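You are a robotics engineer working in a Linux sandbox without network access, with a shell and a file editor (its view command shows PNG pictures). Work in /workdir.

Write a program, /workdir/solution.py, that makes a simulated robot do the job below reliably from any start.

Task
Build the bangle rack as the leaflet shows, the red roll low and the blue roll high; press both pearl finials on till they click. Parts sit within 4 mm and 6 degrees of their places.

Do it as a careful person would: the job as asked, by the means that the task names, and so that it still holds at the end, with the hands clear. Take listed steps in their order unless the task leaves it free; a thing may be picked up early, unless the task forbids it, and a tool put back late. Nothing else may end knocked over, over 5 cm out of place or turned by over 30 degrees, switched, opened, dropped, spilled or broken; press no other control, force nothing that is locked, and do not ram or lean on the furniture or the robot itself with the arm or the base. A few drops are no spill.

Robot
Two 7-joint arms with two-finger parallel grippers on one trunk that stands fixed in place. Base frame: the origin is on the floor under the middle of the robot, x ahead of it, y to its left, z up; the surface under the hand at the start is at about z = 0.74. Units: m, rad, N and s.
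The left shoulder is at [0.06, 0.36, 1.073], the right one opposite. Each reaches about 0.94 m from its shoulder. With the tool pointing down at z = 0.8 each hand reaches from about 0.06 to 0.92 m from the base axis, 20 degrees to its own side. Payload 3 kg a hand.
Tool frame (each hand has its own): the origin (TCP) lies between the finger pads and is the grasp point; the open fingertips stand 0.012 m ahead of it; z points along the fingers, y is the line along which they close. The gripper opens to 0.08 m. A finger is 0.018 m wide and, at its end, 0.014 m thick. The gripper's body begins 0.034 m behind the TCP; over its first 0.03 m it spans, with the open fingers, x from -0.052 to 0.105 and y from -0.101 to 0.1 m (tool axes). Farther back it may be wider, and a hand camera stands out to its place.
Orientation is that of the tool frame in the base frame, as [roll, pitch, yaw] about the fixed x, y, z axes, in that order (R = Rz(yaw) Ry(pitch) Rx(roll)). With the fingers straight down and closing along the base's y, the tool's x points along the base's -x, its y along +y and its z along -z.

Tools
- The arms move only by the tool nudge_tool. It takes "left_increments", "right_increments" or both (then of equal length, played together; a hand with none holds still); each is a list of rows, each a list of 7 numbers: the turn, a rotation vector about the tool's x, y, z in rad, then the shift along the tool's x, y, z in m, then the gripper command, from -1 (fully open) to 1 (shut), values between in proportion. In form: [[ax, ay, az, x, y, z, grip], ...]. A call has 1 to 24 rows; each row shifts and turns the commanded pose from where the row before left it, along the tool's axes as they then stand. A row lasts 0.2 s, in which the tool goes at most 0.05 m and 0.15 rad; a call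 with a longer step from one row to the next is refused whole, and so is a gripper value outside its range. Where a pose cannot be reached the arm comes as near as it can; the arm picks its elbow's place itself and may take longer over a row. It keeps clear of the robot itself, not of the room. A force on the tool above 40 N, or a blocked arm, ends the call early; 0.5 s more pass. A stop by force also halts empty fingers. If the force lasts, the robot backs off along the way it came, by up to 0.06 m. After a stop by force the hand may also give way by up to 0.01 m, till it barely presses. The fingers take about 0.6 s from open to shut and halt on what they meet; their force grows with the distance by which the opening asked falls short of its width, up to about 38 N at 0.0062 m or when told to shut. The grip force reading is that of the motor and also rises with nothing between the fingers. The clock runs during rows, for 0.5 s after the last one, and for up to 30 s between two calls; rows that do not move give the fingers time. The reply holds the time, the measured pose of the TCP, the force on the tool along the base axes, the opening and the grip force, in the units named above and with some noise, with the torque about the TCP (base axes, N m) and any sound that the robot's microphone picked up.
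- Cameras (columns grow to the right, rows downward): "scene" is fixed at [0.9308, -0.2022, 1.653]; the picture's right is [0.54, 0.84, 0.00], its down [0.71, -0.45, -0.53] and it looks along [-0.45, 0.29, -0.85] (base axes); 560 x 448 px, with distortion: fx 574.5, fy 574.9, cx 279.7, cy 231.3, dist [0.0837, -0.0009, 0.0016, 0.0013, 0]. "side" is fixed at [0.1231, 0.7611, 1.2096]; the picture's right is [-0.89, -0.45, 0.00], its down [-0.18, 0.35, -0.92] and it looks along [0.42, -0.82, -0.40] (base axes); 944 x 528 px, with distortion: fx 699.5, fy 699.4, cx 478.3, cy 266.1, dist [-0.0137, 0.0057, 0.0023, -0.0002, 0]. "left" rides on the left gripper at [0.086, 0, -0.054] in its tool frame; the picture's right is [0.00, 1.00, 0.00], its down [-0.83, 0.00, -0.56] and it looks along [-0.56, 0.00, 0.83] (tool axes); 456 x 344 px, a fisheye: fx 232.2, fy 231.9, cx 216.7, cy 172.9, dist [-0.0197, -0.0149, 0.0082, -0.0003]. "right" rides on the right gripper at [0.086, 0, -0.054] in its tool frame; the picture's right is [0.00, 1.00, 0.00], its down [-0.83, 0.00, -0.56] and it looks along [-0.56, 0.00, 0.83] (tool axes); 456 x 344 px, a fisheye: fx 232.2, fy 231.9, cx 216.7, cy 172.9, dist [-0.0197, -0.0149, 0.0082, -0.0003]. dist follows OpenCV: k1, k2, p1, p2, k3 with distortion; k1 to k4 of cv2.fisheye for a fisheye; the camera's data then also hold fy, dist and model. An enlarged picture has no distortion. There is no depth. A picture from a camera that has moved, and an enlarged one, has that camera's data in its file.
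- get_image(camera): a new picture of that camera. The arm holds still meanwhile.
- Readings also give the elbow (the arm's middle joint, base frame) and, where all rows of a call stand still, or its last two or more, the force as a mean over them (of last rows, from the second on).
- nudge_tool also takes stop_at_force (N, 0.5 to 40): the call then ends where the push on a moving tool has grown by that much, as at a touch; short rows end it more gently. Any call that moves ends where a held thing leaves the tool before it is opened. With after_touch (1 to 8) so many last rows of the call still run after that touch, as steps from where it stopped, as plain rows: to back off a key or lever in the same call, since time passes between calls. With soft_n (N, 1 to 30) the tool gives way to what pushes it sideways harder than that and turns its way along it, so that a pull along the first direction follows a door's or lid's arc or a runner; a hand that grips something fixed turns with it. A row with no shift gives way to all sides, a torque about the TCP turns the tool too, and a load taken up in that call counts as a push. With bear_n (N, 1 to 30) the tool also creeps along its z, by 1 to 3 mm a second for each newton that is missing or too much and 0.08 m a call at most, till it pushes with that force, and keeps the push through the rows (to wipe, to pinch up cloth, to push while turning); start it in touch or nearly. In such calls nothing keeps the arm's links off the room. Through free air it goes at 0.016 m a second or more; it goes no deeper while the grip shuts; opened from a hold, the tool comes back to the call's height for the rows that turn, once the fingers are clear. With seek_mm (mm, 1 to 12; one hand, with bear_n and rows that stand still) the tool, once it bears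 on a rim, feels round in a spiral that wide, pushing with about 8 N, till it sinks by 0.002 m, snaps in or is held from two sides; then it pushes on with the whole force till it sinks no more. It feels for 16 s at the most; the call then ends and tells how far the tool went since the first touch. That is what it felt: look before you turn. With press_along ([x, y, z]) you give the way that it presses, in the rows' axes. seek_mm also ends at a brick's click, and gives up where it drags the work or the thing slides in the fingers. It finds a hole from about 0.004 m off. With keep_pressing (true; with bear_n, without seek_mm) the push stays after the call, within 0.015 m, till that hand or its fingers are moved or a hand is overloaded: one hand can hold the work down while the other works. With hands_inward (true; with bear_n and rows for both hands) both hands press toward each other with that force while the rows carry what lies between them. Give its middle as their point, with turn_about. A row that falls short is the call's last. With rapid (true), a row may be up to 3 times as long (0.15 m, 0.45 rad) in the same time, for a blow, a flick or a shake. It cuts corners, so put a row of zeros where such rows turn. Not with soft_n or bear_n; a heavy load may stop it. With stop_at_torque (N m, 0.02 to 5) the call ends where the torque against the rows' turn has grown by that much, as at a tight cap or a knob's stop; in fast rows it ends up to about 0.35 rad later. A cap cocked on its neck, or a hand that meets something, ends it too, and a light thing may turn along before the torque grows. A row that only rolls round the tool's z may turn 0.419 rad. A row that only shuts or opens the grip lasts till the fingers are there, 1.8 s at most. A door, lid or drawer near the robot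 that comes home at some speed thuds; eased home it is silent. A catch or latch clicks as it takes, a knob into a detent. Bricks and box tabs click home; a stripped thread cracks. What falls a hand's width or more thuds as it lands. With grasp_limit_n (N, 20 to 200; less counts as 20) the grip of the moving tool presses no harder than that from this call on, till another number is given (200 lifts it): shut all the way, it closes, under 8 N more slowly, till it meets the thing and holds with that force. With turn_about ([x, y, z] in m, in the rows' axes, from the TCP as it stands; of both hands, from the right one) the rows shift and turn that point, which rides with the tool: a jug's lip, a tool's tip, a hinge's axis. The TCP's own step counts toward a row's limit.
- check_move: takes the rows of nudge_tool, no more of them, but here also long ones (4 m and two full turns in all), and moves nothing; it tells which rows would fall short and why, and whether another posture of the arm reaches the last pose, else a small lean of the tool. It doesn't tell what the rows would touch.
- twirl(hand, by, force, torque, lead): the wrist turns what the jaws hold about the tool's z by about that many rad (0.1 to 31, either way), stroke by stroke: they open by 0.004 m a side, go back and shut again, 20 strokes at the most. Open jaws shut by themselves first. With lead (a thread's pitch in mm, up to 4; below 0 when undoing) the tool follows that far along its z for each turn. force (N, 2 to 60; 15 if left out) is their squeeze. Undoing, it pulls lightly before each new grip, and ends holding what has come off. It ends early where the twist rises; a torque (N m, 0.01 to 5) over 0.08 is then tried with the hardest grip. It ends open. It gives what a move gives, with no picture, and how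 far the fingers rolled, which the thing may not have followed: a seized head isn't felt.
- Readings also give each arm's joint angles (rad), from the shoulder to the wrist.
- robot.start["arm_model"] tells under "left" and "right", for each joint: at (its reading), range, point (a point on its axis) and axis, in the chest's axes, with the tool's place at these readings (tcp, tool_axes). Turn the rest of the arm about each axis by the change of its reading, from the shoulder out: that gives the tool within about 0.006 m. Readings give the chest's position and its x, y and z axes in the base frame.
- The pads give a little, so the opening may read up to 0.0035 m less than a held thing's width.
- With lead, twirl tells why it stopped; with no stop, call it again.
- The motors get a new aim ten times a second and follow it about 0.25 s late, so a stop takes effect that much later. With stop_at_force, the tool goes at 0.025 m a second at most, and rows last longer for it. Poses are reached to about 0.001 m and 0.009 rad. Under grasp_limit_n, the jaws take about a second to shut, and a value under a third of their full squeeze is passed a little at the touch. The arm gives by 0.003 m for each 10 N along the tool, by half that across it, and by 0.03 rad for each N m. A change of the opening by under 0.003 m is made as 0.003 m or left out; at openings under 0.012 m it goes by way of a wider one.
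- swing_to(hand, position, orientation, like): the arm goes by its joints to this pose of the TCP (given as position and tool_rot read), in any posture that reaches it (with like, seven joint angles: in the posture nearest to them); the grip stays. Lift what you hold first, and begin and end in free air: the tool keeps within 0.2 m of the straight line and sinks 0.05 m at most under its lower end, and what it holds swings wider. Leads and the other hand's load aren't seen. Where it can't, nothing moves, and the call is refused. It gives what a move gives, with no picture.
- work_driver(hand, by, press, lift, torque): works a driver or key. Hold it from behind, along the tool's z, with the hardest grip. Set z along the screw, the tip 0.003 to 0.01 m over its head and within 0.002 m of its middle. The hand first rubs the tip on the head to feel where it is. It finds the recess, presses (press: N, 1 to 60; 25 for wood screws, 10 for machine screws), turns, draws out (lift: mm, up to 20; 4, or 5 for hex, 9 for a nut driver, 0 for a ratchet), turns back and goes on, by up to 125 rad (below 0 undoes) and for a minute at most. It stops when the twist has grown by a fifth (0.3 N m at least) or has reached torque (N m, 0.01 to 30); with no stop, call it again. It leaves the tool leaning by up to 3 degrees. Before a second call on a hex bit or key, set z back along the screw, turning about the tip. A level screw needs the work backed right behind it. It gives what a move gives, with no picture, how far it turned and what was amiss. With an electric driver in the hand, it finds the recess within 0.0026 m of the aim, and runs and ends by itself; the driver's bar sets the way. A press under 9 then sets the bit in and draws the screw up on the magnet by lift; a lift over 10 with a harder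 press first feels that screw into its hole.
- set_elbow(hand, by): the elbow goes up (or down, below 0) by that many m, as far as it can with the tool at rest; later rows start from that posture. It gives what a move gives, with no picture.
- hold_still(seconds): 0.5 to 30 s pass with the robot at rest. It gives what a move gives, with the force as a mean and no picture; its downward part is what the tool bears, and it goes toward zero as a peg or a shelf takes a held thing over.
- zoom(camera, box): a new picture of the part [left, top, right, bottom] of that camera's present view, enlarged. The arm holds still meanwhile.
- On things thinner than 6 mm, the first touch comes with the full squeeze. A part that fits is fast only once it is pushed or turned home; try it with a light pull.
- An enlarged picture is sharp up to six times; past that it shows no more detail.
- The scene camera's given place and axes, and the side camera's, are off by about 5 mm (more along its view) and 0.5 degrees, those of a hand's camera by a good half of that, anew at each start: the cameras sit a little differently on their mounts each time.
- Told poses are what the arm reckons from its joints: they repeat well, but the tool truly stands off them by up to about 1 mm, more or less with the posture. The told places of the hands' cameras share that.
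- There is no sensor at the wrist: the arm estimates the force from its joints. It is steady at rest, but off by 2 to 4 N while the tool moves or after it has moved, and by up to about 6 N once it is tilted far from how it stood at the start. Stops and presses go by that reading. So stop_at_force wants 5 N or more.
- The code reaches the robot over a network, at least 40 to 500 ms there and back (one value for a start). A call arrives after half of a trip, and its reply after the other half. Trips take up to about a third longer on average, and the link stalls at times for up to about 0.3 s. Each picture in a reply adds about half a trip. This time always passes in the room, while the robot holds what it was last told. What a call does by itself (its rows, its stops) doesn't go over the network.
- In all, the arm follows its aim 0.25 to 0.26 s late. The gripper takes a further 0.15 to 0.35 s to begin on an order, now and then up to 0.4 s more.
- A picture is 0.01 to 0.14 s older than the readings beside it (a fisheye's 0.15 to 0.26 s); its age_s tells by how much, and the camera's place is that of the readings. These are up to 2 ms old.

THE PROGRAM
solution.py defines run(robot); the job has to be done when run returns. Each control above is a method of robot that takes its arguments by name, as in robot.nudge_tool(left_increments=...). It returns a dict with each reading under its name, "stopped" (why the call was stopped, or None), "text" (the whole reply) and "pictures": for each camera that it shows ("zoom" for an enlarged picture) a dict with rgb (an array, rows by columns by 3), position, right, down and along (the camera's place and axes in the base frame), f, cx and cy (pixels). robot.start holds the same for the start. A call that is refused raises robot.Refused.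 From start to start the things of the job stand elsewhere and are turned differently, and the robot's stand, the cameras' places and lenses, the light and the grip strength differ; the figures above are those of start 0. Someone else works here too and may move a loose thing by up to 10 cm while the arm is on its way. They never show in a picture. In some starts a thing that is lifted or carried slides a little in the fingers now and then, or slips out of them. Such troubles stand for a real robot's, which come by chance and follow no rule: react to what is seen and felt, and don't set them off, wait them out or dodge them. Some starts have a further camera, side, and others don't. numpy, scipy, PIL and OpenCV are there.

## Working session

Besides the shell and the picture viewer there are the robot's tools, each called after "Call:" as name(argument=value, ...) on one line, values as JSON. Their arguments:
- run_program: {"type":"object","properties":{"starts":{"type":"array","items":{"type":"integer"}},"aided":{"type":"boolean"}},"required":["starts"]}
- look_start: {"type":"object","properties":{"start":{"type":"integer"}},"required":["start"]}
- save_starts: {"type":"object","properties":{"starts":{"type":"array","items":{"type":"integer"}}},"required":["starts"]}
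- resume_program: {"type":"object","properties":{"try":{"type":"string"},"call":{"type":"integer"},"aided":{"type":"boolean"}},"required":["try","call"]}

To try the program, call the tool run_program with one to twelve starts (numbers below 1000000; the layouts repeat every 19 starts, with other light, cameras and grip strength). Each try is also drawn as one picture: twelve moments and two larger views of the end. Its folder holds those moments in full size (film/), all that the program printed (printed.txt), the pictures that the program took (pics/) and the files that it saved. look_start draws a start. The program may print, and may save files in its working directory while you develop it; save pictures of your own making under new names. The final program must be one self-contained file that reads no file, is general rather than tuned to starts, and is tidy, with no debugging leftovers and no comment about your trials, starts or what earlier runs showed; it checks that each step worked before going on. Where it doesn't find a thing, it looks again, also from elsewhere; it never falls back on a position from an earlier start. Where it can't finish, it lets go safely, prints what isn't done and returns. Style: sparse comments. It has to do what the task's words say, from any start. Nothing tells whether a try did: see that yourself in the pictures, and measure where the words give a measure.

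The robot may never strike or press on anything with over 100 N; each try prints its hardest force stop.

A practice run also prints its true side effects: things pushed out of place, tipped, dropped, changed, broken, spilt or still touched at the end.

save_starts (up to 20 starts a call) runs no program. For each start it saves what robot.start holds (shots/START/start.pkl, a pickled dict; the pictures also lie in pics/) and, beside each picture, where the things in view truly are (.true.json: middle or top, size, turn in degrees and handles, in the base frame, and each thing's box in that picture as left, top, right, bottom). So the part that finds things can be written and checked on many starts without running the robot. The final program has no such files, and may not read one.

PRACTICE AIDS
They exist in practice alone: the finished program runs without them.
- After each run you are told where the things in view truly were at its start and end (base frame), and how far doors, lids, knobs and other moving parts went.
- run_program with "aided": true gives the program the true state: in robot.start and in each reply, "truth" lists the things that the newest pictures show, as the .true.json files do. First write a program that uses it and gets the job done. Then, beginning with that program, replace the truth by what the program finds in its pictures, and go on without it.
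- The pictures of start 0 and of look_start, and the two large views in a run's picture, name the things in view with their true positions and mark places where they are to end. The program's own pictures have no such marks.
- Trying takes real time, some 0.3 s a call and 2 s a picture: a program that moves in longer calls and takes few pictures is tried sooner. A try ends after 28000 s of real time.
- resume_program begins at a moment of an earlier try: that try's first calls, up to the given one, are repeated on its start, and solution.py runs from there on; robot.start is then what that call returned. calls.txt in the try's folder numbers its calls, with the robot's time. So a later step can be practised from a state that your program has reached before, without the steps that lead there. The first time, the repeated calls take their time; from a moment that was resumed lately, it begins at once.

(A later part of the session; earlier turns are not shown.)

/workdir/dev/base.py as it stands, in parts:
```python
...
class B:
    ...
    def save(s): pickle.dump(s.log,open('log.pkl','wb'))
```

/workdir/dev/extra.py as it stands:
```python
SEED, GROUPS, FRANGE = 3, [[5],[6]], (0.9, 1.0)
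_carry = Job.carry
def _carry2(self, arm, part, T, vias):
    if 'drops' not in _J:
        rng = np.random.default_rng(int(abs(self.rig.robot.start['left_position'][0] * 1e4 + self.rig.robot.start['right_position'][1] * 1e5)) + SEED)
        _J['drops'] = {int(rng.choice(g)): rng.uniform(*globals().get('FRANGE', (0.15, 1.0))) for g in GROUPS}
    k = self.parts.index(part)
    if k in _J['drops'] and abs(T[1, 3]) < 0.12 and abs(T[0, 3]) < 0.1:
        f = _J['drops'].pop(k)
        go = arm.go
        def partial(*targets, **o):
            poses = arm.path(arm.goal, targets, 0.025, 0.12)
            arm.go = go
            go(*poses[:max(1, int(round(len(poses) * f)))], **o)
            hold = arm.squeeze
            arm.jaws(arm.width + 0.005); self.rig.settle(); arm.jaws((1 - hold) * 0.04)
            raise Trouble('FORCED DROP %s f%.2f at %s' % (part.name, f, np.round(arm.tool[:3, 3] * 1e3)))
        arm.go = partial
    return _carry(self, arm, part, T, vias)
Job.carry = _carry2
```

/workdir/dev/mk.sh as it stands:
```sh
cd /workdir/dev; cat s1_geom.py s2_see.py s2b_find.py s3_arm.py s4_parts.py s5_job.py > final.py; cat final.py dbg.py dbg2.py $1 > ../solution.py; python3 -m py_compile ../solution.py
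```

```bash
cd /workdir; ls runs/039_start40013/pics | grep png | tail -32 | tr '\n' ' '; cd dev; sed -n '/^class Part/,/^class BangleRoll/p' s4_parts.py
```

```text
205_zoom.png 210_zoom.png 216_zoom.png 223_zoom.png 229_zoom.png 237_right.png 240_right.png 243_right.png 248_zoom.png 253_zoom.png 259_zoom.png 264_zoom.png 269_right.png 273_zoom.png 278_zoom.png 284_zoom.png 289_zoom.png 294_right.png 298_zoom.png 303_zoom.png 309_zoom.png 314_zoom.png 318_right.png 323_zoom.png 328_zoom.png 333_zoom.png 339_zoom.png 343_right.png 347_zoom.png 353_zoom.png 358_zoom.png 363_zoom.png class Part:
    """goals: its poses in the rack; entry: how far it sinks in there; slack: how far off it may sit;
    pinch: the opening asked to hold it; play: how much wider than it the jaws open to let go."""
    view_elevations, view_distance, most_tilt, pinch = [(0.9, 1.1)], 0.27, 0.8, 0.0
    twins, edge_weight = [np.eye(4)], 0
    loose_sigma = [0.01, 0.01, 0.01, 0.15, 0.1, 0.1]

    def __init__(self, name):
        self.name = name
        self.pose, self.last = None, np.zeros(3)
        self.done = False
        self.failed_grasps, self.rests = [], []
        self.missed_at = np.full(3, np.inf)

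    @property
    def boxes(self):
        return Boxes() if self.pose is None else self.shape.boxes.at(self.pose)

    @property
    def points(self):
        return apply(self.pose, self.shape.points)

    @property
    def middle(self):
        return self.points.mean(0)

    def lose(self):
        if self.pose is not None:
            self.last = self.middle
        self.pose, self.done = None, False

    def width_in(self, hands):
        return np.full(np.shape(hands)[:-2], self.thickness)

    def held_by(self, arm):
        return arm.width > max(self.thickness / 2, self.pinch + MM)

    def prepared(self, view):
        return view

    def variants(self, guess):
        return []

    def view_cost(self, ray):
        return abs(ray @ self.pose[:3, 0]) ** 2

    def fit(self, views, guess, sigma, reach, blockers):
        return fit_part(views, self.shape, guess, sigma, reach, blockers, self.shape.points.mean(0))

    def follow(self, view, blockers, reach):
        """Corrects the pose from a picture; tells whether the part is about where it was thought to be."""
        fit = self.fit([self.prepared(view)], self.pose, self.sigma, reach, blockers)
        if fit.share < 0.55 or fit.count < 20:
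            return False
        self.pose = fit.pose
        return True

    def make_out(self, views, guesses, blockers, clutter, alike, least):
        """Fits the guesses and, if they fit poorly, whatever shows the part's colour."""
        def merit(fit):
            likelihood = np.exp(-2 * norm(fit.pose[:3, 3] - self.last)) * (1 if fit in expected else 0.9)
            return fit.count * (fit.share - 0.3) * likelihood

        prepared = [self.prepared(view) for view in views]
        expected = [self.fit(prepared, T, self.sigma, 6 * MM, blockers) for T in guesses]
        variants = [T for guess in guesses for T in self.variants(guess)]
        fits = expected + [self.fit(prepared, T, self.sigma, 6 * MM, blockers) for T in variants]
        if max([fit.share for fit in fits if fit.count > 20], default=0) < 0.8:
            evidence = [Evidence(view, self.colour, clutter, alike) for view in views]
            found = hunt(self.shape, self.twins, self.edge_weight, evidence)
            fits += [self.fit(prepared, T, self.loose_sigma, 4 * MM, blockers) for T in found]
        fits = [fit for fit in fits if fit.count > 20 and fit.share > least]
        if fits:
            self.pose = max(fits, key=merit).pose
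        return bool(fits)

    def in_hand(self, view, tool, blockers):
        """Corrects the pose of the held part, which may have slid or swung in the fingers."""
        view, pinch = self.prepared(view), tool @ pose((0, 0, 0.6 * TIP))

        def fits_from(swings, sigma):
            for slid, swing in product(self.slides, swings):
                guess = raised(self.pose, -slid)
                fit = fit_group([view], [(self.shape, guess)], pinch, sigma, 3 * MM, blockers, (0, 0, 0, *swing, 0))
                fit.pose = fit.motion @ guess
                yield fit.share - 2 * norm(fit.pose[:3, 3] - self.pose[:3, 3]) - 0.2 * norm(fit.x[3:]), fit

        fits = list(fits_from([(0, 0)], self.hand_sigma))
        if max(fit.share for _, fit in fits) < 0.85:
            fits += fits_from(self.swings, self.swing_sigma)
        fit = max(fits, key=lambda f: f[0])[1]
        if fit.share > 0.5:
            self.pose = fit.pose
        return fit.share > 0.5

    def off(self, goals):
        """How far the part's far points are from the nearest of these poses."""
        return min(norm(apply(T, self.shape.points) - self.points, axis=1).max() for T in goals)


class Plate(Part):
    """It is taken by its faces or, where it has fallen flat, across its edges."""
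    most_tilt = 1.6
    swings = list(product((0, 0.14, -0.14, 0.28, -0.28), (0, 0.12, -0.12)))
    swing_sigma = [0.006, 0.0015, 0.012, 0.12, 0.15, 0.04]

    def width_in(self, hands):
        return np.where(np.abs(hands[..., :3, 1] @ self.pose[:3, 1]) > 0.7, self.thickness, self.breadth)

    def view_cost(self, ray):
        return 1 - (ray @ self.pose[:3, 1]) ** 2

    def edge_holds(self, middle, closing, leans):
        """(cost, hand) in the part's frame, from either face and to several depths."""
        holds = []
        for face, way, lean, (cost, depth) in product((1, -1), (1, -1), leans, ((1.0, -0.7), (0.5, 2), (0, 6))):
            up, across = np.array([0, face, 0]), way * np.array(closing)
            height = TIP * np.cos(lean) + 9 * MM * abs(np.sin(lean)) - self.thickness / 2 - depth * MM
            on_face = frame([np.cross(across, up), across, up], middle)
            holds.append((cost + 2, on_face @ hand_pose((0, 0, height), 0, (0, lean))))
        return holds

    def grasps(self):
        costs, hands = columns(self.holds())
        openings = self.width_in(self.pose @ hands) + self.play
        return [(cost, self.pose @ hand, opening) for cost, hand, opening in zip(costs, hands, openings)
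                if tilt_of(self.pose @ hand) < 0.85 and gripper(opening).clearance(hand, self.shape.boxes) > 0.5 * MM]

    def flat_rests(self):
        """Flat on the table, turned so that it can be stood up."""
        centred = pose(-self.shape.points.mean(0))
        lays = [pose(r=(0, PI / 2, 0)) @ placed(0, 0, 0, face * PI / 2) @ centred for face in (1, -1)]
        return [(5, placed(x, y, TABLE + self.thickness / 2, yaw * np.sign(y)) @ T)
                for x, y in TABLE_SPOTS for yaw in YAWS[:9:2] for T in lays]


class End(Plate):
    shape, colour, thickness, breadth, play = END, 'wood', 8 * MM, 50 * MM, 22 * MM
    entry, slack, sunk = TAB, 6 * MM, 8 * MM
    sigma = [0.005, 0.003, 0.002, 0.03, 0.02, 0.02]
    hand_sigma = [0.004, 0.001, 0.012, 0.005, 0.04, 0.005]
    slides = np.arange(0, 36, 7) * MM
    twins = [pose(r=(0, turn, 0)) @ pose(r=(0, 0, flip)) for turn in YAWS[::3] for flip in (0, PI)]
    edge_weight = 1.3

    def __init__(self, name, side):
        super().__init__(name)
        self.side = side
        self.goals = [placed(0, SLOT_Y * side, SEAT)]
        self.homes = [T for T in HOLDERS if T[1, 3] * side > 0]
        self.last = self.homes[0][:3, 3]

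    def holds(self):
        holds = [(cost, hand_pose((x, 0, z), 0, (0, lean)))
                 for cost, x, z, lean in ((0, 0.027, 0.1035, -0.2), (0.8, 0.024, 0.111, 0), (1.3, 0.012, 0.111, 0))]
        if self.pose[2, 2] < 0.97:
            spots = np.array([(27, 103), (52, 112), (-10, 85), (-42, 62), (-42, 35), (52, 75), (52, 35), (0, 15)]) * MM
            holds += [(2, hand_pose((x, 0, z), yaw, (0, lean))) for x, z in spots for yaw in (0, PI) for lean in YAWS]
            for middle in ((0.045, 0, 0.1255), (0, 0, 0.0075)):
                holds += self.edge_holds(middle, (1, 0, 0), (-0.3, 0, 0.25, 0.5, 0.7))
        return holds

    def resting_places(self, on_rack):
        return [(0, T) for T in HOLDERS + SLOTS] + self.flat_rests()


class Rail(Plate):
    shape, colour, thickness, breadth, play = RAIL, 'pink', 4 * MM, 28 * MM, 16 * MM
    entry, slack, sunk = 2 * RAIL_NOTCH, 4 * MM, 8 * MM
    sigma = [0.005, 0.003, 0.002, 0.04, 0.01, 0.02]
    hand_sigma = [0.001, 0.001, 0.01, 0.005, 0.04, 0.005]
    slides = np.arange(0, 22, 7) * MM
    twins = [np.eye(4), pose(r=(PI, 0, 0))]
    goals = [placed(0, 0, SEAT + RAIL_FLOOR - RAIL_NOTCH, yaw) for yaw in (-PI / 2, PI / 2)]
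    homes = [placed(-0.11, 0, 0, yaw) for yaw in (-PI / 2, PI / 2)]

    def variants(self, guess):
        """It may lie farther along itself, or stand upright in its holder."""
        along, *beside = apply(inv(self.homes[0]), guess[:3, 3])
        upright = [self.homes[0] @ pose((along + x * MM, 0, 0)) for x in (-10, 0, 10) if norm(beside) < 10 * MM]
        return [guess @ pose((x * MM, 0, 0)) for x in (-24, -12, 12, 24)] + upright

    def holds(self):
        holds = [(30 * z + 60 * max(0, z - 0.022) + 20 * abs(x - 0.012) + 3 * abs(lean),
                  hand_pose((0, 0, z), yaw) @ pose((x, 0, 0), (0, lean, 0)))
                 for z in (0.016, 0.019, 0.022, 0.028, 0.035) for x in (0.012, 0, -0.012, 0.035, -0.035, -0.055)
                 for yaw in (0, PI) for lean in (0, 0.3, -0.3)]
        if self.pose[2, 2] < 0.97:
            holds += [(cost + 1.5, pose((0, 0, 0.028), (PI, 0, 0)) @ hand) for cost, hand in holds]
            for x in (0, 0.025, -0.025, 0.05, -0.05):
                across = self.edge_holds((x, 0, 0.014), (0, 0, 1), (-0.25, 0, 0.4))
                holds += [(cost + 20 * abs(x), hand) for cost, hand in across]
        return holds

    def resting_places(self, on_rack):
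        """In its holder or, to get at its faces, leaning in the notches of the blue roll."""
        x, floor = ROLL_NOTCH['blue']
        leaning = [(2, pose((x - 2.3 * MM * way, y, SEAT + floor + MM), (0, 0.35 * way, 0)) @ placed(0, 0, 0, yaw))
                   for way in (1, -1) for y in (0.012, -0.012) for yaw in (-PI / 2, PI / 2)]
        return [(0, T) for T in self.homes] + (leaning if on_rack else []) + self.flat_rests()


class BangleRoll(Part):
```

View /workdir/runs/039_start40013/film.png

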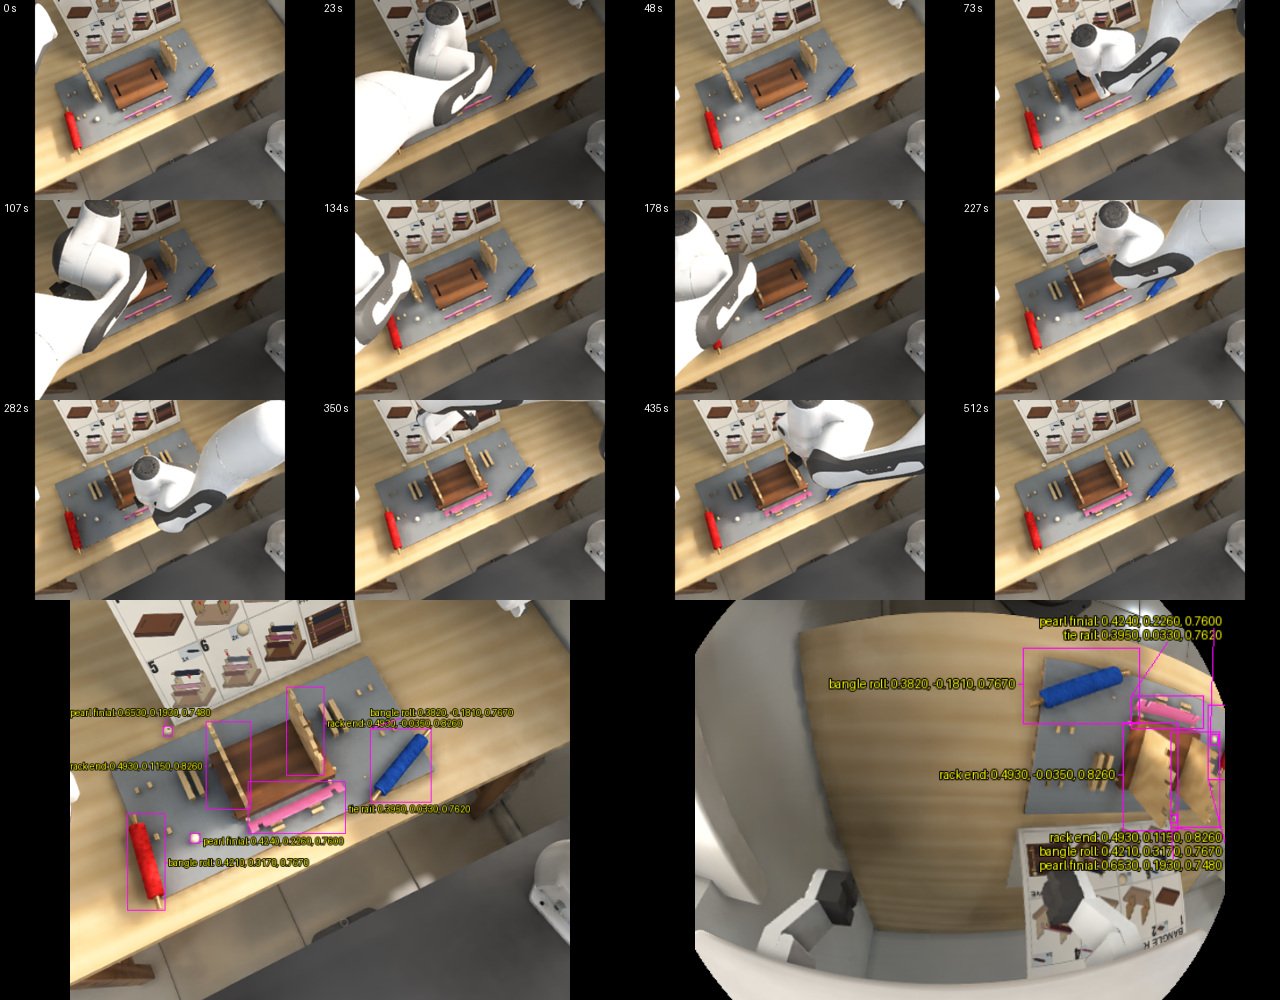

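```bash
cd /workdir; python3 - <<'EOF'
from PIL import Image
fs=['333_zoom','339_zoom','353_zoom','358_zoom']
ims=[Image.open(f'runs/039_start40013/pics/{f}.png').convert('RGB') for f in fs]
S=Image.new('RGB',(1200,800))
for i,m in enumerate(ims):
    m.thumbnail((600,400)); S.paste(m,(i%2*600,i//2*400))
S.save('dev/v.png')
EOF
sed -n '175,215p' runs/039_start40013/calls.txt | tr '\n' ';'; cd dev; sed -n '/^def gripper/,$p' s1_geom.py; cat only.py
```

```text
175 253.9 s zoom;176 259.4 s nudge_tool;177 263.7 s swing_to;178 264.9 s nudge_tool;179 266.0 s hold_still;180 266.1 s zoom;181 267.7 s nudge_tool;182 270.6 s swing_to;183 271.8 s nudge_tool;184 272.9 s hold_still;185 272.9 s zoom;186 275.1 s nudge_tool;187 278.1 s swing_to;188 279.9 s nudge_tool;189 281.7 s nudge_tool;190 282.7 s hold_still;191 282.8 s zoom;192 283.7 s nudge_tool;193 286.7 s nudge_tool;194 287.7 s nudge_tool;195 288.6 s nudge_tool;196 289.7 s hold_still;197 289.8 s zoom;198 291.7 s nudge_tool;199 292.7 s nudge_tool;200 293.9 s nudge_tool;201 295.3 s nudge_tool;202 297.4 s swing_to;203 298.5 s hold_still;204 298.5 s get_image;205 300.3 s nudge_tool;206 301.4 s hold_still;207 301.5 s get_image;208 302.9 s nudge_tool;209 304.0 s hold_still;210 304.0 s get_image;211 311.1 s swing_to;212 312.3 s nudge_tool;213 313.4 s hold_still;214 313.5 s zoom;215 317.9 s nudge_tool;def gripper(width, camera=True):
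    """The hand as boxes in the tool frame."""
    w = width / MM / 2
    fingers = [span for s in (1, -1) for span in
               ((-9, 9, s * w, s * (w + 14), -8, 12), (-10, 10, s * (w + 3), s * (w + 20), -16, -7),
                (-10.5, 10.5, s * (w + 6), s * (w + 27), -36, -15))]
    mount = [(66, 106, -20, 20, -85, -34), (20, 80, -10, 10, -112, -62)] if camera else []
    return Boxes.of(*fingers, (-32, 32, -101, 101, -105, -34), (-53, -20, -24, 24, -90, -34),
                    (-55, 55, -55, 55, -290, -105), *mount)
Job.next_part = lambda self: next((p for p in self.parts[:UPTO] if not p.done), None)
Job.inspect = lambda self: None
```

View /workdir/dev/v.png

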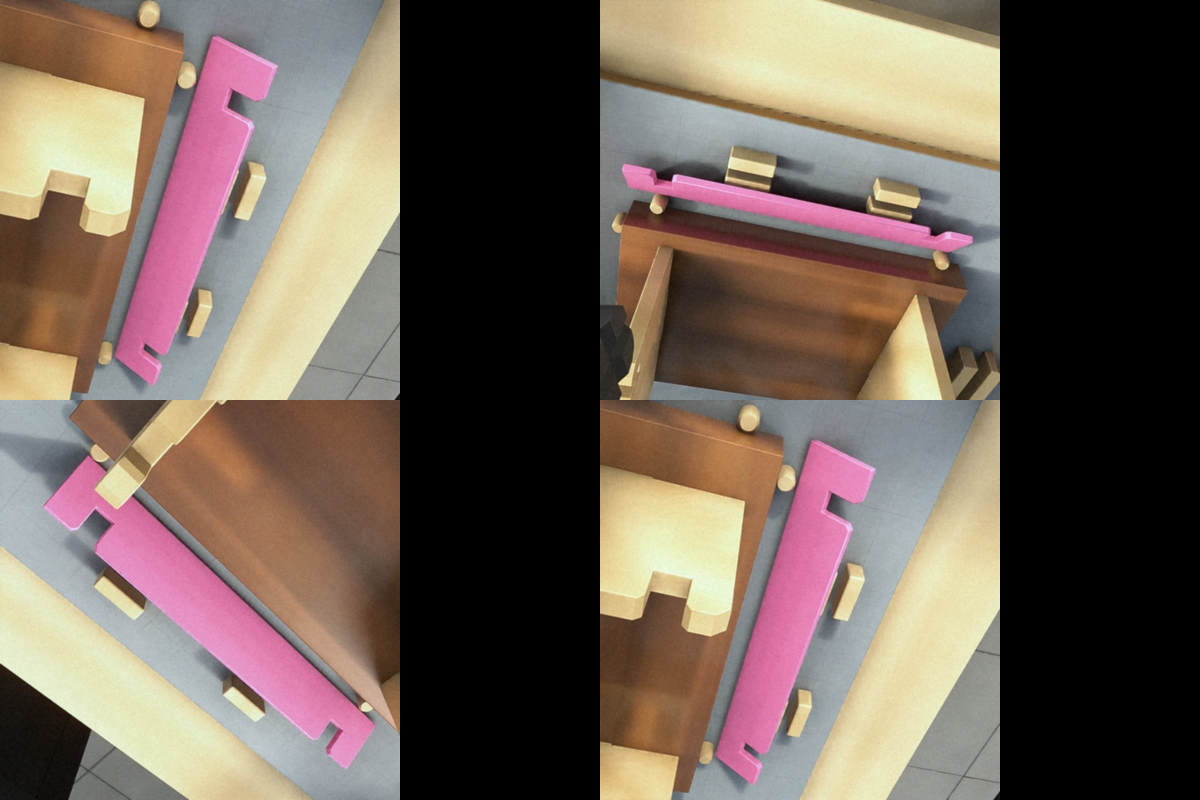

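```bash
cd /workdir/dev; cat drop.py; sed -n '/^MM\b\|^MM,/,/^$/p' s1_geom.py | head -20; sed -n '/^# -* the things\|^# -* models\|^BOARD_HEIGHT/,/^def gripper/p' s1_geom.py | head -90; printf 'UPTO = 3\n' > extra.py; cat only.py >> extra.py; sh mk.sh extra.py
```

```text
_carry = Job.carry
def _carry2(self, arm, part, T, vias):
    if 'drops' not in _J:
        rng = np.random.default_rng(int(abs(self.rig.robot.start['left_position'][0] * 1e4 + self.rig.robot.start['right_position'][1] * 1e5)) + SEED)
        _J['drops'] = {int(rng.choice(g)): rng.uniform(*globals().get('FRANGE', (0.15, 1.0))) for g in GROUPS}
    k = self.parts.index(part)
    if k in _J['drops'] and abs(T[1, 3]) < 0.12 and abs(T[0, 3]) < 0.1:
        f = _J['drops'].pop(k)
        go = arm.go
        def partial(*targets, **o):
            poses = arm.path(arm.goal, targets, 0.025, 0.12)
            arm.go = go
            go(*poses[:max(1, int(round(len(poses) * f)))], **o)
            hold = arm.squeeze
            arm.jaws(arm.width + 0.005); self.rig.settle(); arm.jaws((1 - hold) * 0.04)
            raise Trouble('FORCED DROP %s f%.2f at %s' % (part.name, f, np.round(arm.tool[:3, 3] * 1e3)))
        arm.go = partial
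    return _carry(self, arm, part, T, vias)
Job.carry = _carry2
MM = 1e-3
PI = np.pi
inv = np.linalg.inv
norm = np.linalg.norm

BOARD_HEIGHT = 0.752
TABLE = -12 * MM
PLINTH_TOP = 22 * MM
HOLDER_TOP = 17 * MM
WALL_Y = -0.65
SLOT_Y = 75 * MM
TAB = 18 * MM
SEAT = PLINTH_TOP - TAB
PEG = np.array([60, 0, 141]) * MM
END_TOP = 133 * MM
RAIL_FLOOR = 99 * MM
RAIL_NOTCH = 14 * MM
ROLL_NOTCH = {'red': (-42 * MM, 78 * MM), 'blue': (42 * MM, 118 * MM)}
ROLL_R, ROLL_HALF, AXLE_R, AXLE_HALF = 15 * MM, 68 * MM, 5 * MM, 91 * MM
RIBS_R = 14.6 * MM
PEARL_R, PEARL_FLAT = 9 * MM, 7 * MM
TIP = 12 * MM
HIGH = 0.25
APPROACH, SLANT = 0.03, 0.06
SAG = 0.02


class Trouble(Exception):
    pass


class OutOfReach(Trouble):
    pass


MISHAPS = Trouble, ArithmeticError, ValueError, cv2.error


# ---------------------------------------------------------------- geometry

def pose(p=(0, 0, 0), r=(0, 0, 0)):
    T = np.eye(4)
    T[:3, :3] = Rotation.from_rotvec(np.array(r, float)).as_matrix()
    T[:3, 3] = p
    return T


def pose6(x):
    return pose(x[:3], x[3:6])


def frame(axes, p):
    u, _, v = np.linalg.svd(np.array(axes, float).T)
    T = np.eye(4)
    T[:3, :3], T[:3, 3] = u @ v, p
    return T


def placed(x, y, z=0.0, yaw=0.0):
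    return pose((x, y, z), (0, 0, yaw))


def raised(T, dz):
    return pose((0, 0, dz)) @ T


def turn_of(T):
    return Rotation.from_matrix(T[:3, :3]).as_rotvec()


def apply(T, X):
    return np.asarray(X) @ T[:3, :3].T + T[:3, 3]


def unit(v):
    return v / np.maximum(norm(v, axis=-1, keepdims=True), 1e-12)


def wrap(a):
    return (a + PI) % (2 * PI) - PI


def columns(rows):
    return [np.array(column) for column in zip(*rows)]


DOWN = pose(r=(0, PI, 0))


def hand_pose(p, yaw=0.0, lean=(0.0, 0.0)):
    """Fingers down, the camera looking along yaw; lean[1] < 0 points the fingers that way too."""
    return pose(p, (0, 0, yaw)) @ pose(r=(lean[0], lean[1], 0)) @ DOWN


def tilt_of(hand):
```

Call:
resume_program(try="runs/039_start40013", call=201, aided=true)

```text
start 40013: the program ran to its end; ended at 295 s after 0 calls; force stops 0; side effects: none; picture: runs/040_start40013/film.png
truly, at the start (base frame, m): rack end middle [0.533, 0.19, 0.822], turned -90.0 degrees; rack end middle [0.523, -0.11, 0.822], turned 90.0 degrees; tie rail middle [0.378, 0.04, 0.766], turned -90.0 degrees; bangle roll middle [0.421, 0.317, 0.767], turned -5.0 degrees; bangle roll middle [0.382, -0.181, 0.767], turned 115.0 degrees; pearl finial middle [0.653, 0.193, 0.748], turned 116.0 degrees; pearl finial middle [0.424, 0.226, 0.76], turned 80.0 degrees; bangle rack leaflet middle [0.759, -0.032, 0.873], turned -89.0 degrees; rack plinth middle [0.488, 0.04, 0.763], turned -90.0 degrees; grey work board middle [0.488, 0.04, 0.755], turned -90.0 degrees
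truly, at the end (base frame, m): rack end middle [0.493, 0.115, 0.826], turned -90.0 degrees; rack end middle [0.493, -0.035, 0.826], turned -90.0 degrees; tie rail middle [0.395, 0.033, 0.762], turned -90.0 degrees; bangle roll middle [0.421, 0.317, 0.767], turned -5.0 degrees; bangle roll middle [0.382, -0.181, 0.767], turned 115.0 degrees; pearl finial middle [0.653, 0.193, 0.748], turned 116.0 degrees; pearl finial middle [0.424, 0.226, 0.76], turned 80.0 degrees; rack plinth middle [0.488, 0.04, 0.763], turned -90.0 degrees; grey work board middle [0.488, 0.04, 0.755], turned -90.0 degrees; bangle rack leaflet middle [0.759, -0.032, 0.873], turned -89.0 degrees
y: _run(Spy(robot))
         ~~~~^^^^^^^^^^^^
  File "solution.py", line 2296, in run
    job = Job(robot)
  File "solution.py", line 2394, in _init2
    _init(self, robot); _J['job'] = self
    ~~~~~^^^^^^^^^^^^^
  File "solution.py", line 1690, in __init__
    self.rig = Rig(robot)
               ~~~^^^^^^^
  File "solution.py", line 889, in __init__
    self.scene = Eye('scene', robot.start['pictures']['scene'])
                              ~~~~~~~~~~~~~~~~~~~~~~~^^^^^^^^^
KeyError: 'scene'
```

```bash
cd /workdir/dev; sed -n '/^def tilt_of/,/^def gripper/p' s1_geom.py | sed -n '/^class Boxes/,$p' | cut -c1-130 | sed -n '1,200p'; sed -n '/^class Rig/,/^class Arm/p' s3_arm.py
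```

```text
class Boxes:
    """A set of oriented boxes."""

    def __init__(self, frames=(), halves=()):
        self.frames = np.array(frames, float).reshape(-1, 4, 4)
        self.halves = np.array(halves, float).reshape(-1, 3)

    @staticmethod
    def of(*spans):
        """From (x0, x1, y0, y1, z0, z1) in mm."""
        s = np.array(spans, float).reshape(-1, 3, 2) * MM
        return Boxes([pose(c) for c in s.mean(2)], np.abs(s[..., 1] - s[..., 0]) / 2)

    def __add__(self, other):
        return Boxes(np.concatenate([self.frames, other.frames]), np.concatenate([self.halves, other.halves]))

    def at(self, T):
        return Boxes(T @ self.frames, self.halves)

    def local(self, X):
        return (X[None] - self.frames[:, None, :3, 3]) @ self.frames[:, :3, :3]

    def distance(self, X):
        if not len(self.halves):
            return np.full(len(X), 1.0)
        d = np.abs(self.local(X)) - self.halves[:, None]
        return (norm(np.maximum(d, 0), axis=2) + np.minimum(d.max(2), 0)).min(0)

    def hide(self, X, eye, shrink=0.6 * MM):
        if not len(self.halves):
            return np.zeros(len(X), bool)
        a = self.local(X)
        d = self.local(eye[None]) - a
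        d[np.abs(d) < 1e-9] = 1e-9
        h = self.halves[:, None] - shrink
        t0, t1 = (-h - a) / d, (h - a) / d
        enter, leave = np.minimum(t0, t1).max(2), np.maximum(t0, t1).min(2)
        return ((enter < leave) & (leave > 0) & (enter < 1)).any(0)

    def gaps(self, other, most):
        """For each of these boxes, how far it is at least from the other set (by separating axes)."""
        gaps = np.full(len(self.halves), most)
        t = other.local(self.frames[:, :3, 3])
        to_middles = norm(np.maximum(np.abs(t) - other.halves[:, None], 0), axis=2)
        m, n = np.nonzero(to_middles < norm(self.halves, axis=1) + most)
        t, a, b = t[m, n], other.halves[m], self.halves[n]
        R = other.frames[m, :3, :3].transpose(0, 2, 1) @ self.frames[n, :3, :3]
        A = np.abs(R)
        gap = np.maximum((np.abs(t) - a - (A * b[:, None]).sum(2)).max(1),
                         (np.abs((R * t[..., None]).sum(1)) - b - (A * a[..., None]).sum(1)).max(1))
        for i, i1, i2 in ((0, 1, 2), (1, 2, 0), (2, 0, 1)):
            for j, j1, j2 in ((0, 1, 2), (1, 2, 0), (2, 0, 1)):
                apart = (np.abs(t[:, i2] * R[:, i1, j] - t[:, i1] * R[:, i2, j]) - a[:, i1] * A[:, i2, j]
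                         - a[:, i2] * A[:, i1, j] - b[:, j1] * A[:, i, j2] - b[:, j2] * A[:, i, j1])
                length = np.sqrt(np.maximum(1 - R[:, i, j] ** 2, 1e-9))
                gap = np.where(length > 0.05, np.maximum(gap, apart / length), gap)
        np.minimum.at(gaps, n, gap)
        return gaps

    def corners(self):
        signs = np.array(list(product((-1, 1), repeat=3)))
        return (signs * self.halves[:, None]) @ self.frames[:, :3, :3].transpose(0, 2, 1) + self.frames[:, None, :3, 3]

    def skin(self, count=300):
        """Points spread evenly over the surface, and their normals."""
        random = np.random.default_rng(0)
        areas = (self.halves.prod(1, keepdims=True) / self.halves).ravel()
        box, axis = np.divmod(random.choice(len(areas), 12 * count, p=areas / areas.sum()), 3)
        out = np.eye(3)[axis] * random.choice([-1, 1], (len(box), 1))
        local = np.where(out == 0, random.uniform(-1, 1, out.shape), out) * self.halves[box]
        points, normals = [np.einsum('nij,nj->ni', self.frames[box, :3, :3], v) for v in (local, out)]
        points += self.frames[box, :3, 3]
        keep = np.flatnonzero(self.distance(points + 0.2 * MM * normals) > 0.1 * MM)[:count]
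        return points[keep], normals[keep]

    def lowest(self, poses):
        up = np.einsum('...i,bij->...bj', poses[..., 2, :], self.frames)
        return (up[..., 3] - (np.abs(up[..., :3]) * self.halves).sum(-1)).min(-1)

    def clearance(self, poses, other, most=0.02):
        """The gap to the other set with these boxes at each of the poses."""
        flat = np.reshape(poses, (-1, 1, 4, 4))
        out = [np.zeros(0)]
        for i in range(0, len(flat), 200):
            part = flat[i:i + 200]
            moved = Boxes(part @ self.frames, np.tile(self.halves, (len(part), 1)))
            out.append(moved.gaps(other, most).reshape(len(part), -1).min(1))
        return np.concatenate(out).reshape(np.shape(poses)[:-2])


class Shape:
    """A solid with points along its edges, for fitting to pictures."""
    roughness = 0.4 * MM

    def __init__(self, edges, boxes, step=3.0):
        self.boxes = boxes
        self.skin = boxes.skin()
        rows = []
        for a, b, n1, n2 in edges:
            a, b = np.array(a, float), np.array(b, float)
            length = norm(b - a)
            if length < 4:
                continue
            spare = min(0.35, 2.0 / length)
            for t in np.linspace(spare, 1 - spare, max(2, int(length / step))):
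                rows.append([(a + t * (b - a)) * MM, (b - a) / length, n1, n2])
        self.points, self.tangents, self.n1, self.n2 = np.array(rows, float).transpose(1, 0, 2)

    def outline(self, eye):
        return self.points, self.tangents

    def rim(self, count):
        """Points on the edges, their tangents and the sides that they show to."""
        i = np.linspace(0, len(self.points) - 1, count).astype(int)
        return self.points[i], self.tangents[i], unit(self.n1 + self.n2)[i]

    def visible(self, eye):
        v = unit(eye - self.points)
        f1, f2 = np.sum(v * self.n1, 1), np.sum(v * self.n2, 1)
        return (np.maximum(f1, f2) > 0.05) & ~self.boxes.hide(self.points, eye)


class Roll:
    """A thick cylinder on a thin axle, along x."""
    roughness = 0.9 * MM

    def __init__(self):
        half = ROLL_HALF / MM
        body = Boxes.of((-half, half, -15, 15, -6.2, 6.2))
        body = sum((body.at(pose(r=(k * PI / 4, 0, 0))) for k in range(4)), Boxes())
        self.boxes, self.skin = body + Boxes.of((-91, 91, -5, 5, -5, 5)), body.skin()
        stub = np.linspace(ROLL_HALF + 3 * MM, AXLE_HALF - 2 * MM, 8)
        lines = [(x, RIBS_R) for x in np.linspace(-1, 1, 26) * (ROLL_HALF - 3 * MM)]
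        lines += [(x, AXLE_R) for x in np.concatenate([stub, -stub])]
        self.lines = np.array([(x, r, s) for x, r in lines for s in (1, -1)])
        rims = (ROLL_HALF, RIBS_R, 32), (ROLL_HALF, AXLE_R, 20), (AXLE_HALF, AXLE_R, 20)
        self.rims = np.array([(s * x, r, a) for s in (1, -1) for x, r, n in rims for a in np.arange(n) * 2 * PI / n])
        self.points = self.outline(np.array([0, 0, 1.0]))[0][::3]

    def outline(self, eye):
        x, r, s = self.lines.T
        grazing = s * np.arccos(np.minimum(r / np.hypot(eye[1], eye[2]), 1))
        x, r, a = np.concatenate([np.stack([x, r, grazing], 1), self.rims]).T
        a = a + np.arctan2(eye[2], eye[1])
        tangents = np.stack([0 * a, -np.sin(a), np.cos(a)], 1)
        tangents[:len(s)] = 1, 0, 0
        return np.stack([x, r * np.cos(a), r * np.sin(a)], 1), tangents

    def rim(self, count):
        return np.zeros((3, 1, 3))

    def visible(self, eye):
        P = self.outline(eye)[0]
        v = eye - P
        side, cap = np.sum(v[:, 1:] * P[:, 1:], 1) > -1e-9, v[:, 0] * P[:, 0] > 0
        thick, root = norm(P[:, 1:], axis=1) > 2 * AXLE_R, np.isclose(np.abs(P[:, 0]), ROLL_HALF)
        seen = np.where(root, np.where(thick, side != cap, side & cap), side | cap)
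        t = (np.sign(P[:, 0]) * ROLL_HALF - P[:, 0]) / (v[:, 0] + 1e-12)
        behind = ~thick & (t > 1e-6) & (norm((P + t[:, None] * v)[:, 1:], axis=1) < ROLL_R + MM)
        return seen & ~behind & ~(thick & root & cap & (np.abs(np.cross(P, eye)[:, 0]) < 7 * MM * norm(eye[1:])))


class Pearl:
    """A ball; its flat and its hole face along -z."""
    roughness = 0.4 * MM

    def __init__(self):
        cube = Boxes.of((-9, 9, -3.8, 3.8, -7, 9))
        self.boxes = sum((cube.at(placed(0, 0, 0, k * PI / 4)) for k in range(4)), Boxes())
        self.points = np.concatenate([np.eye(3), -np.eye(3)]) * PEARL_R

    def outline(self, eye):
        d = norm(eye)
        u = unit(np.cross(eye, [0.61, 0.79, 0.03]))
        v = np.cross(eye / d, u)
        a = (np.arange(48) * PI / 24)[:, None]
        ring = np.cos(a) * u + np.sin(a) * v
        return eye * (PEARL_R / d) ** 2 + ring * PEARL_R * np.sqrt(1 - (PEARL_R / d) ** 2), np.cross(eye / d, ring)

    def visible(self, eye):
        return self.outline(eye)[0][:, 2] > -PEARL_FLAT


def plate_edges(corners, half):
    """Edges of a plate in the x-z plane; corners run anticlockwise."""
    c = np.array(corners, float)
    d = unit(np.roll(c, -1, 0) - c)
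    out = np.stack([d[:, 1], 0 * d[:, 0], -d[:, 0]], 1)
    edges = []
    for i, (a, b) in enumerate(zip(c, np.roll(c, -1, 0))):
        edges += [((a[0], s * half, a[1]), (b[0], s * half, b[1]), out[i], (0, s, 0)) for s in (1, -1)]
        if d[i - 1, 0] * d[i, 1] - d[i - 1, 1] * d[i, 0] > 0.9:
            edges.append(((a[0], -half, a[1]), (a[0], half, a[1]), out[i - 1], out[i]))
    return edges


def rim_edges(cx, cy, hx, hy, z):
    c = [(cx - hx, cy - hy, z), (cx + hx, cy - hy, z), (cx + hx, cy + hy, z), (cx - hx, cy + hy, z)]
    return [(c[i - 1], c[i], (0, 0, 1), (0, 0, 1)) for i in range(4)]

class Rig:
    """The link to the robot, with its newest readings."""

    def __init__(self, robot):
        self.robot = robot
        self.state = dict(robot.start)
        self.scene = Eye('scene', robot.start['pictures']['scene'])
        self.arms = [Arm(self, 'left', 1), Arm(self, 'right', -1)]
        self.settled = False
        self.sounds = []

    def call(self, control, **arguments):
        try:
            reply = getattr(self.robot, control)(**arguments)
        except self.robot.Refused as refusal:
            raise Trouble('%s was refused: %s' % (control, refusal))
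        if 'left_position' in reply:
            self.state.update(reply)
        self.sounds += [line for line in reply['text'].splitlines() if line.startswith('heard')]
        return reply

    def settle(self, seconds=0.5):
        self.call('hold_still', seconds=seconds)
        self.settled = True
        for arm in self.arms:
            arm.correct_aim()

    def picture(self, eye, box=None):
        if not self.settled:
            self.settle()
        if box is None:
            picture = self.call('get_image', camera=eye.name)['pictures'][eye.name]
        else:
            picture = self.call('zoom', camera=eye.name, box=[int(v) for v in box])['pictures']['zoom']
        hands, told = Boxes(), None
        for arm in self.arms:
            if arm.eye is eye:
                told = arm.told @ arm.camera_in_tool
            hands += gripper(arm.width, camera=arm.eye is not eye).at(arm.tool)
        return View(eye, picture, hands, told)

    def close_up(self, eye, camera, points, least):
        """An enlarged picture that holds the points; camera is the eye's present pose."""
        q = lens(eye.first, apply(inv(camera), np.reshape(points, (-1, 3))))
        size = np.array(eye.first['rgb'].shape[1::-1])
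        middle = np.clip((q.min(0) + q.max(0)) / 2, least / 2, size - least / 2)
        half = np.maximum((q.max(0) - q.min(0)) / 2 + 3, least / 2)
        return self.picture(eye, [*np.maximum(middle - half, 0), *np.minimum(middle + half, size)])


class Arm:
```

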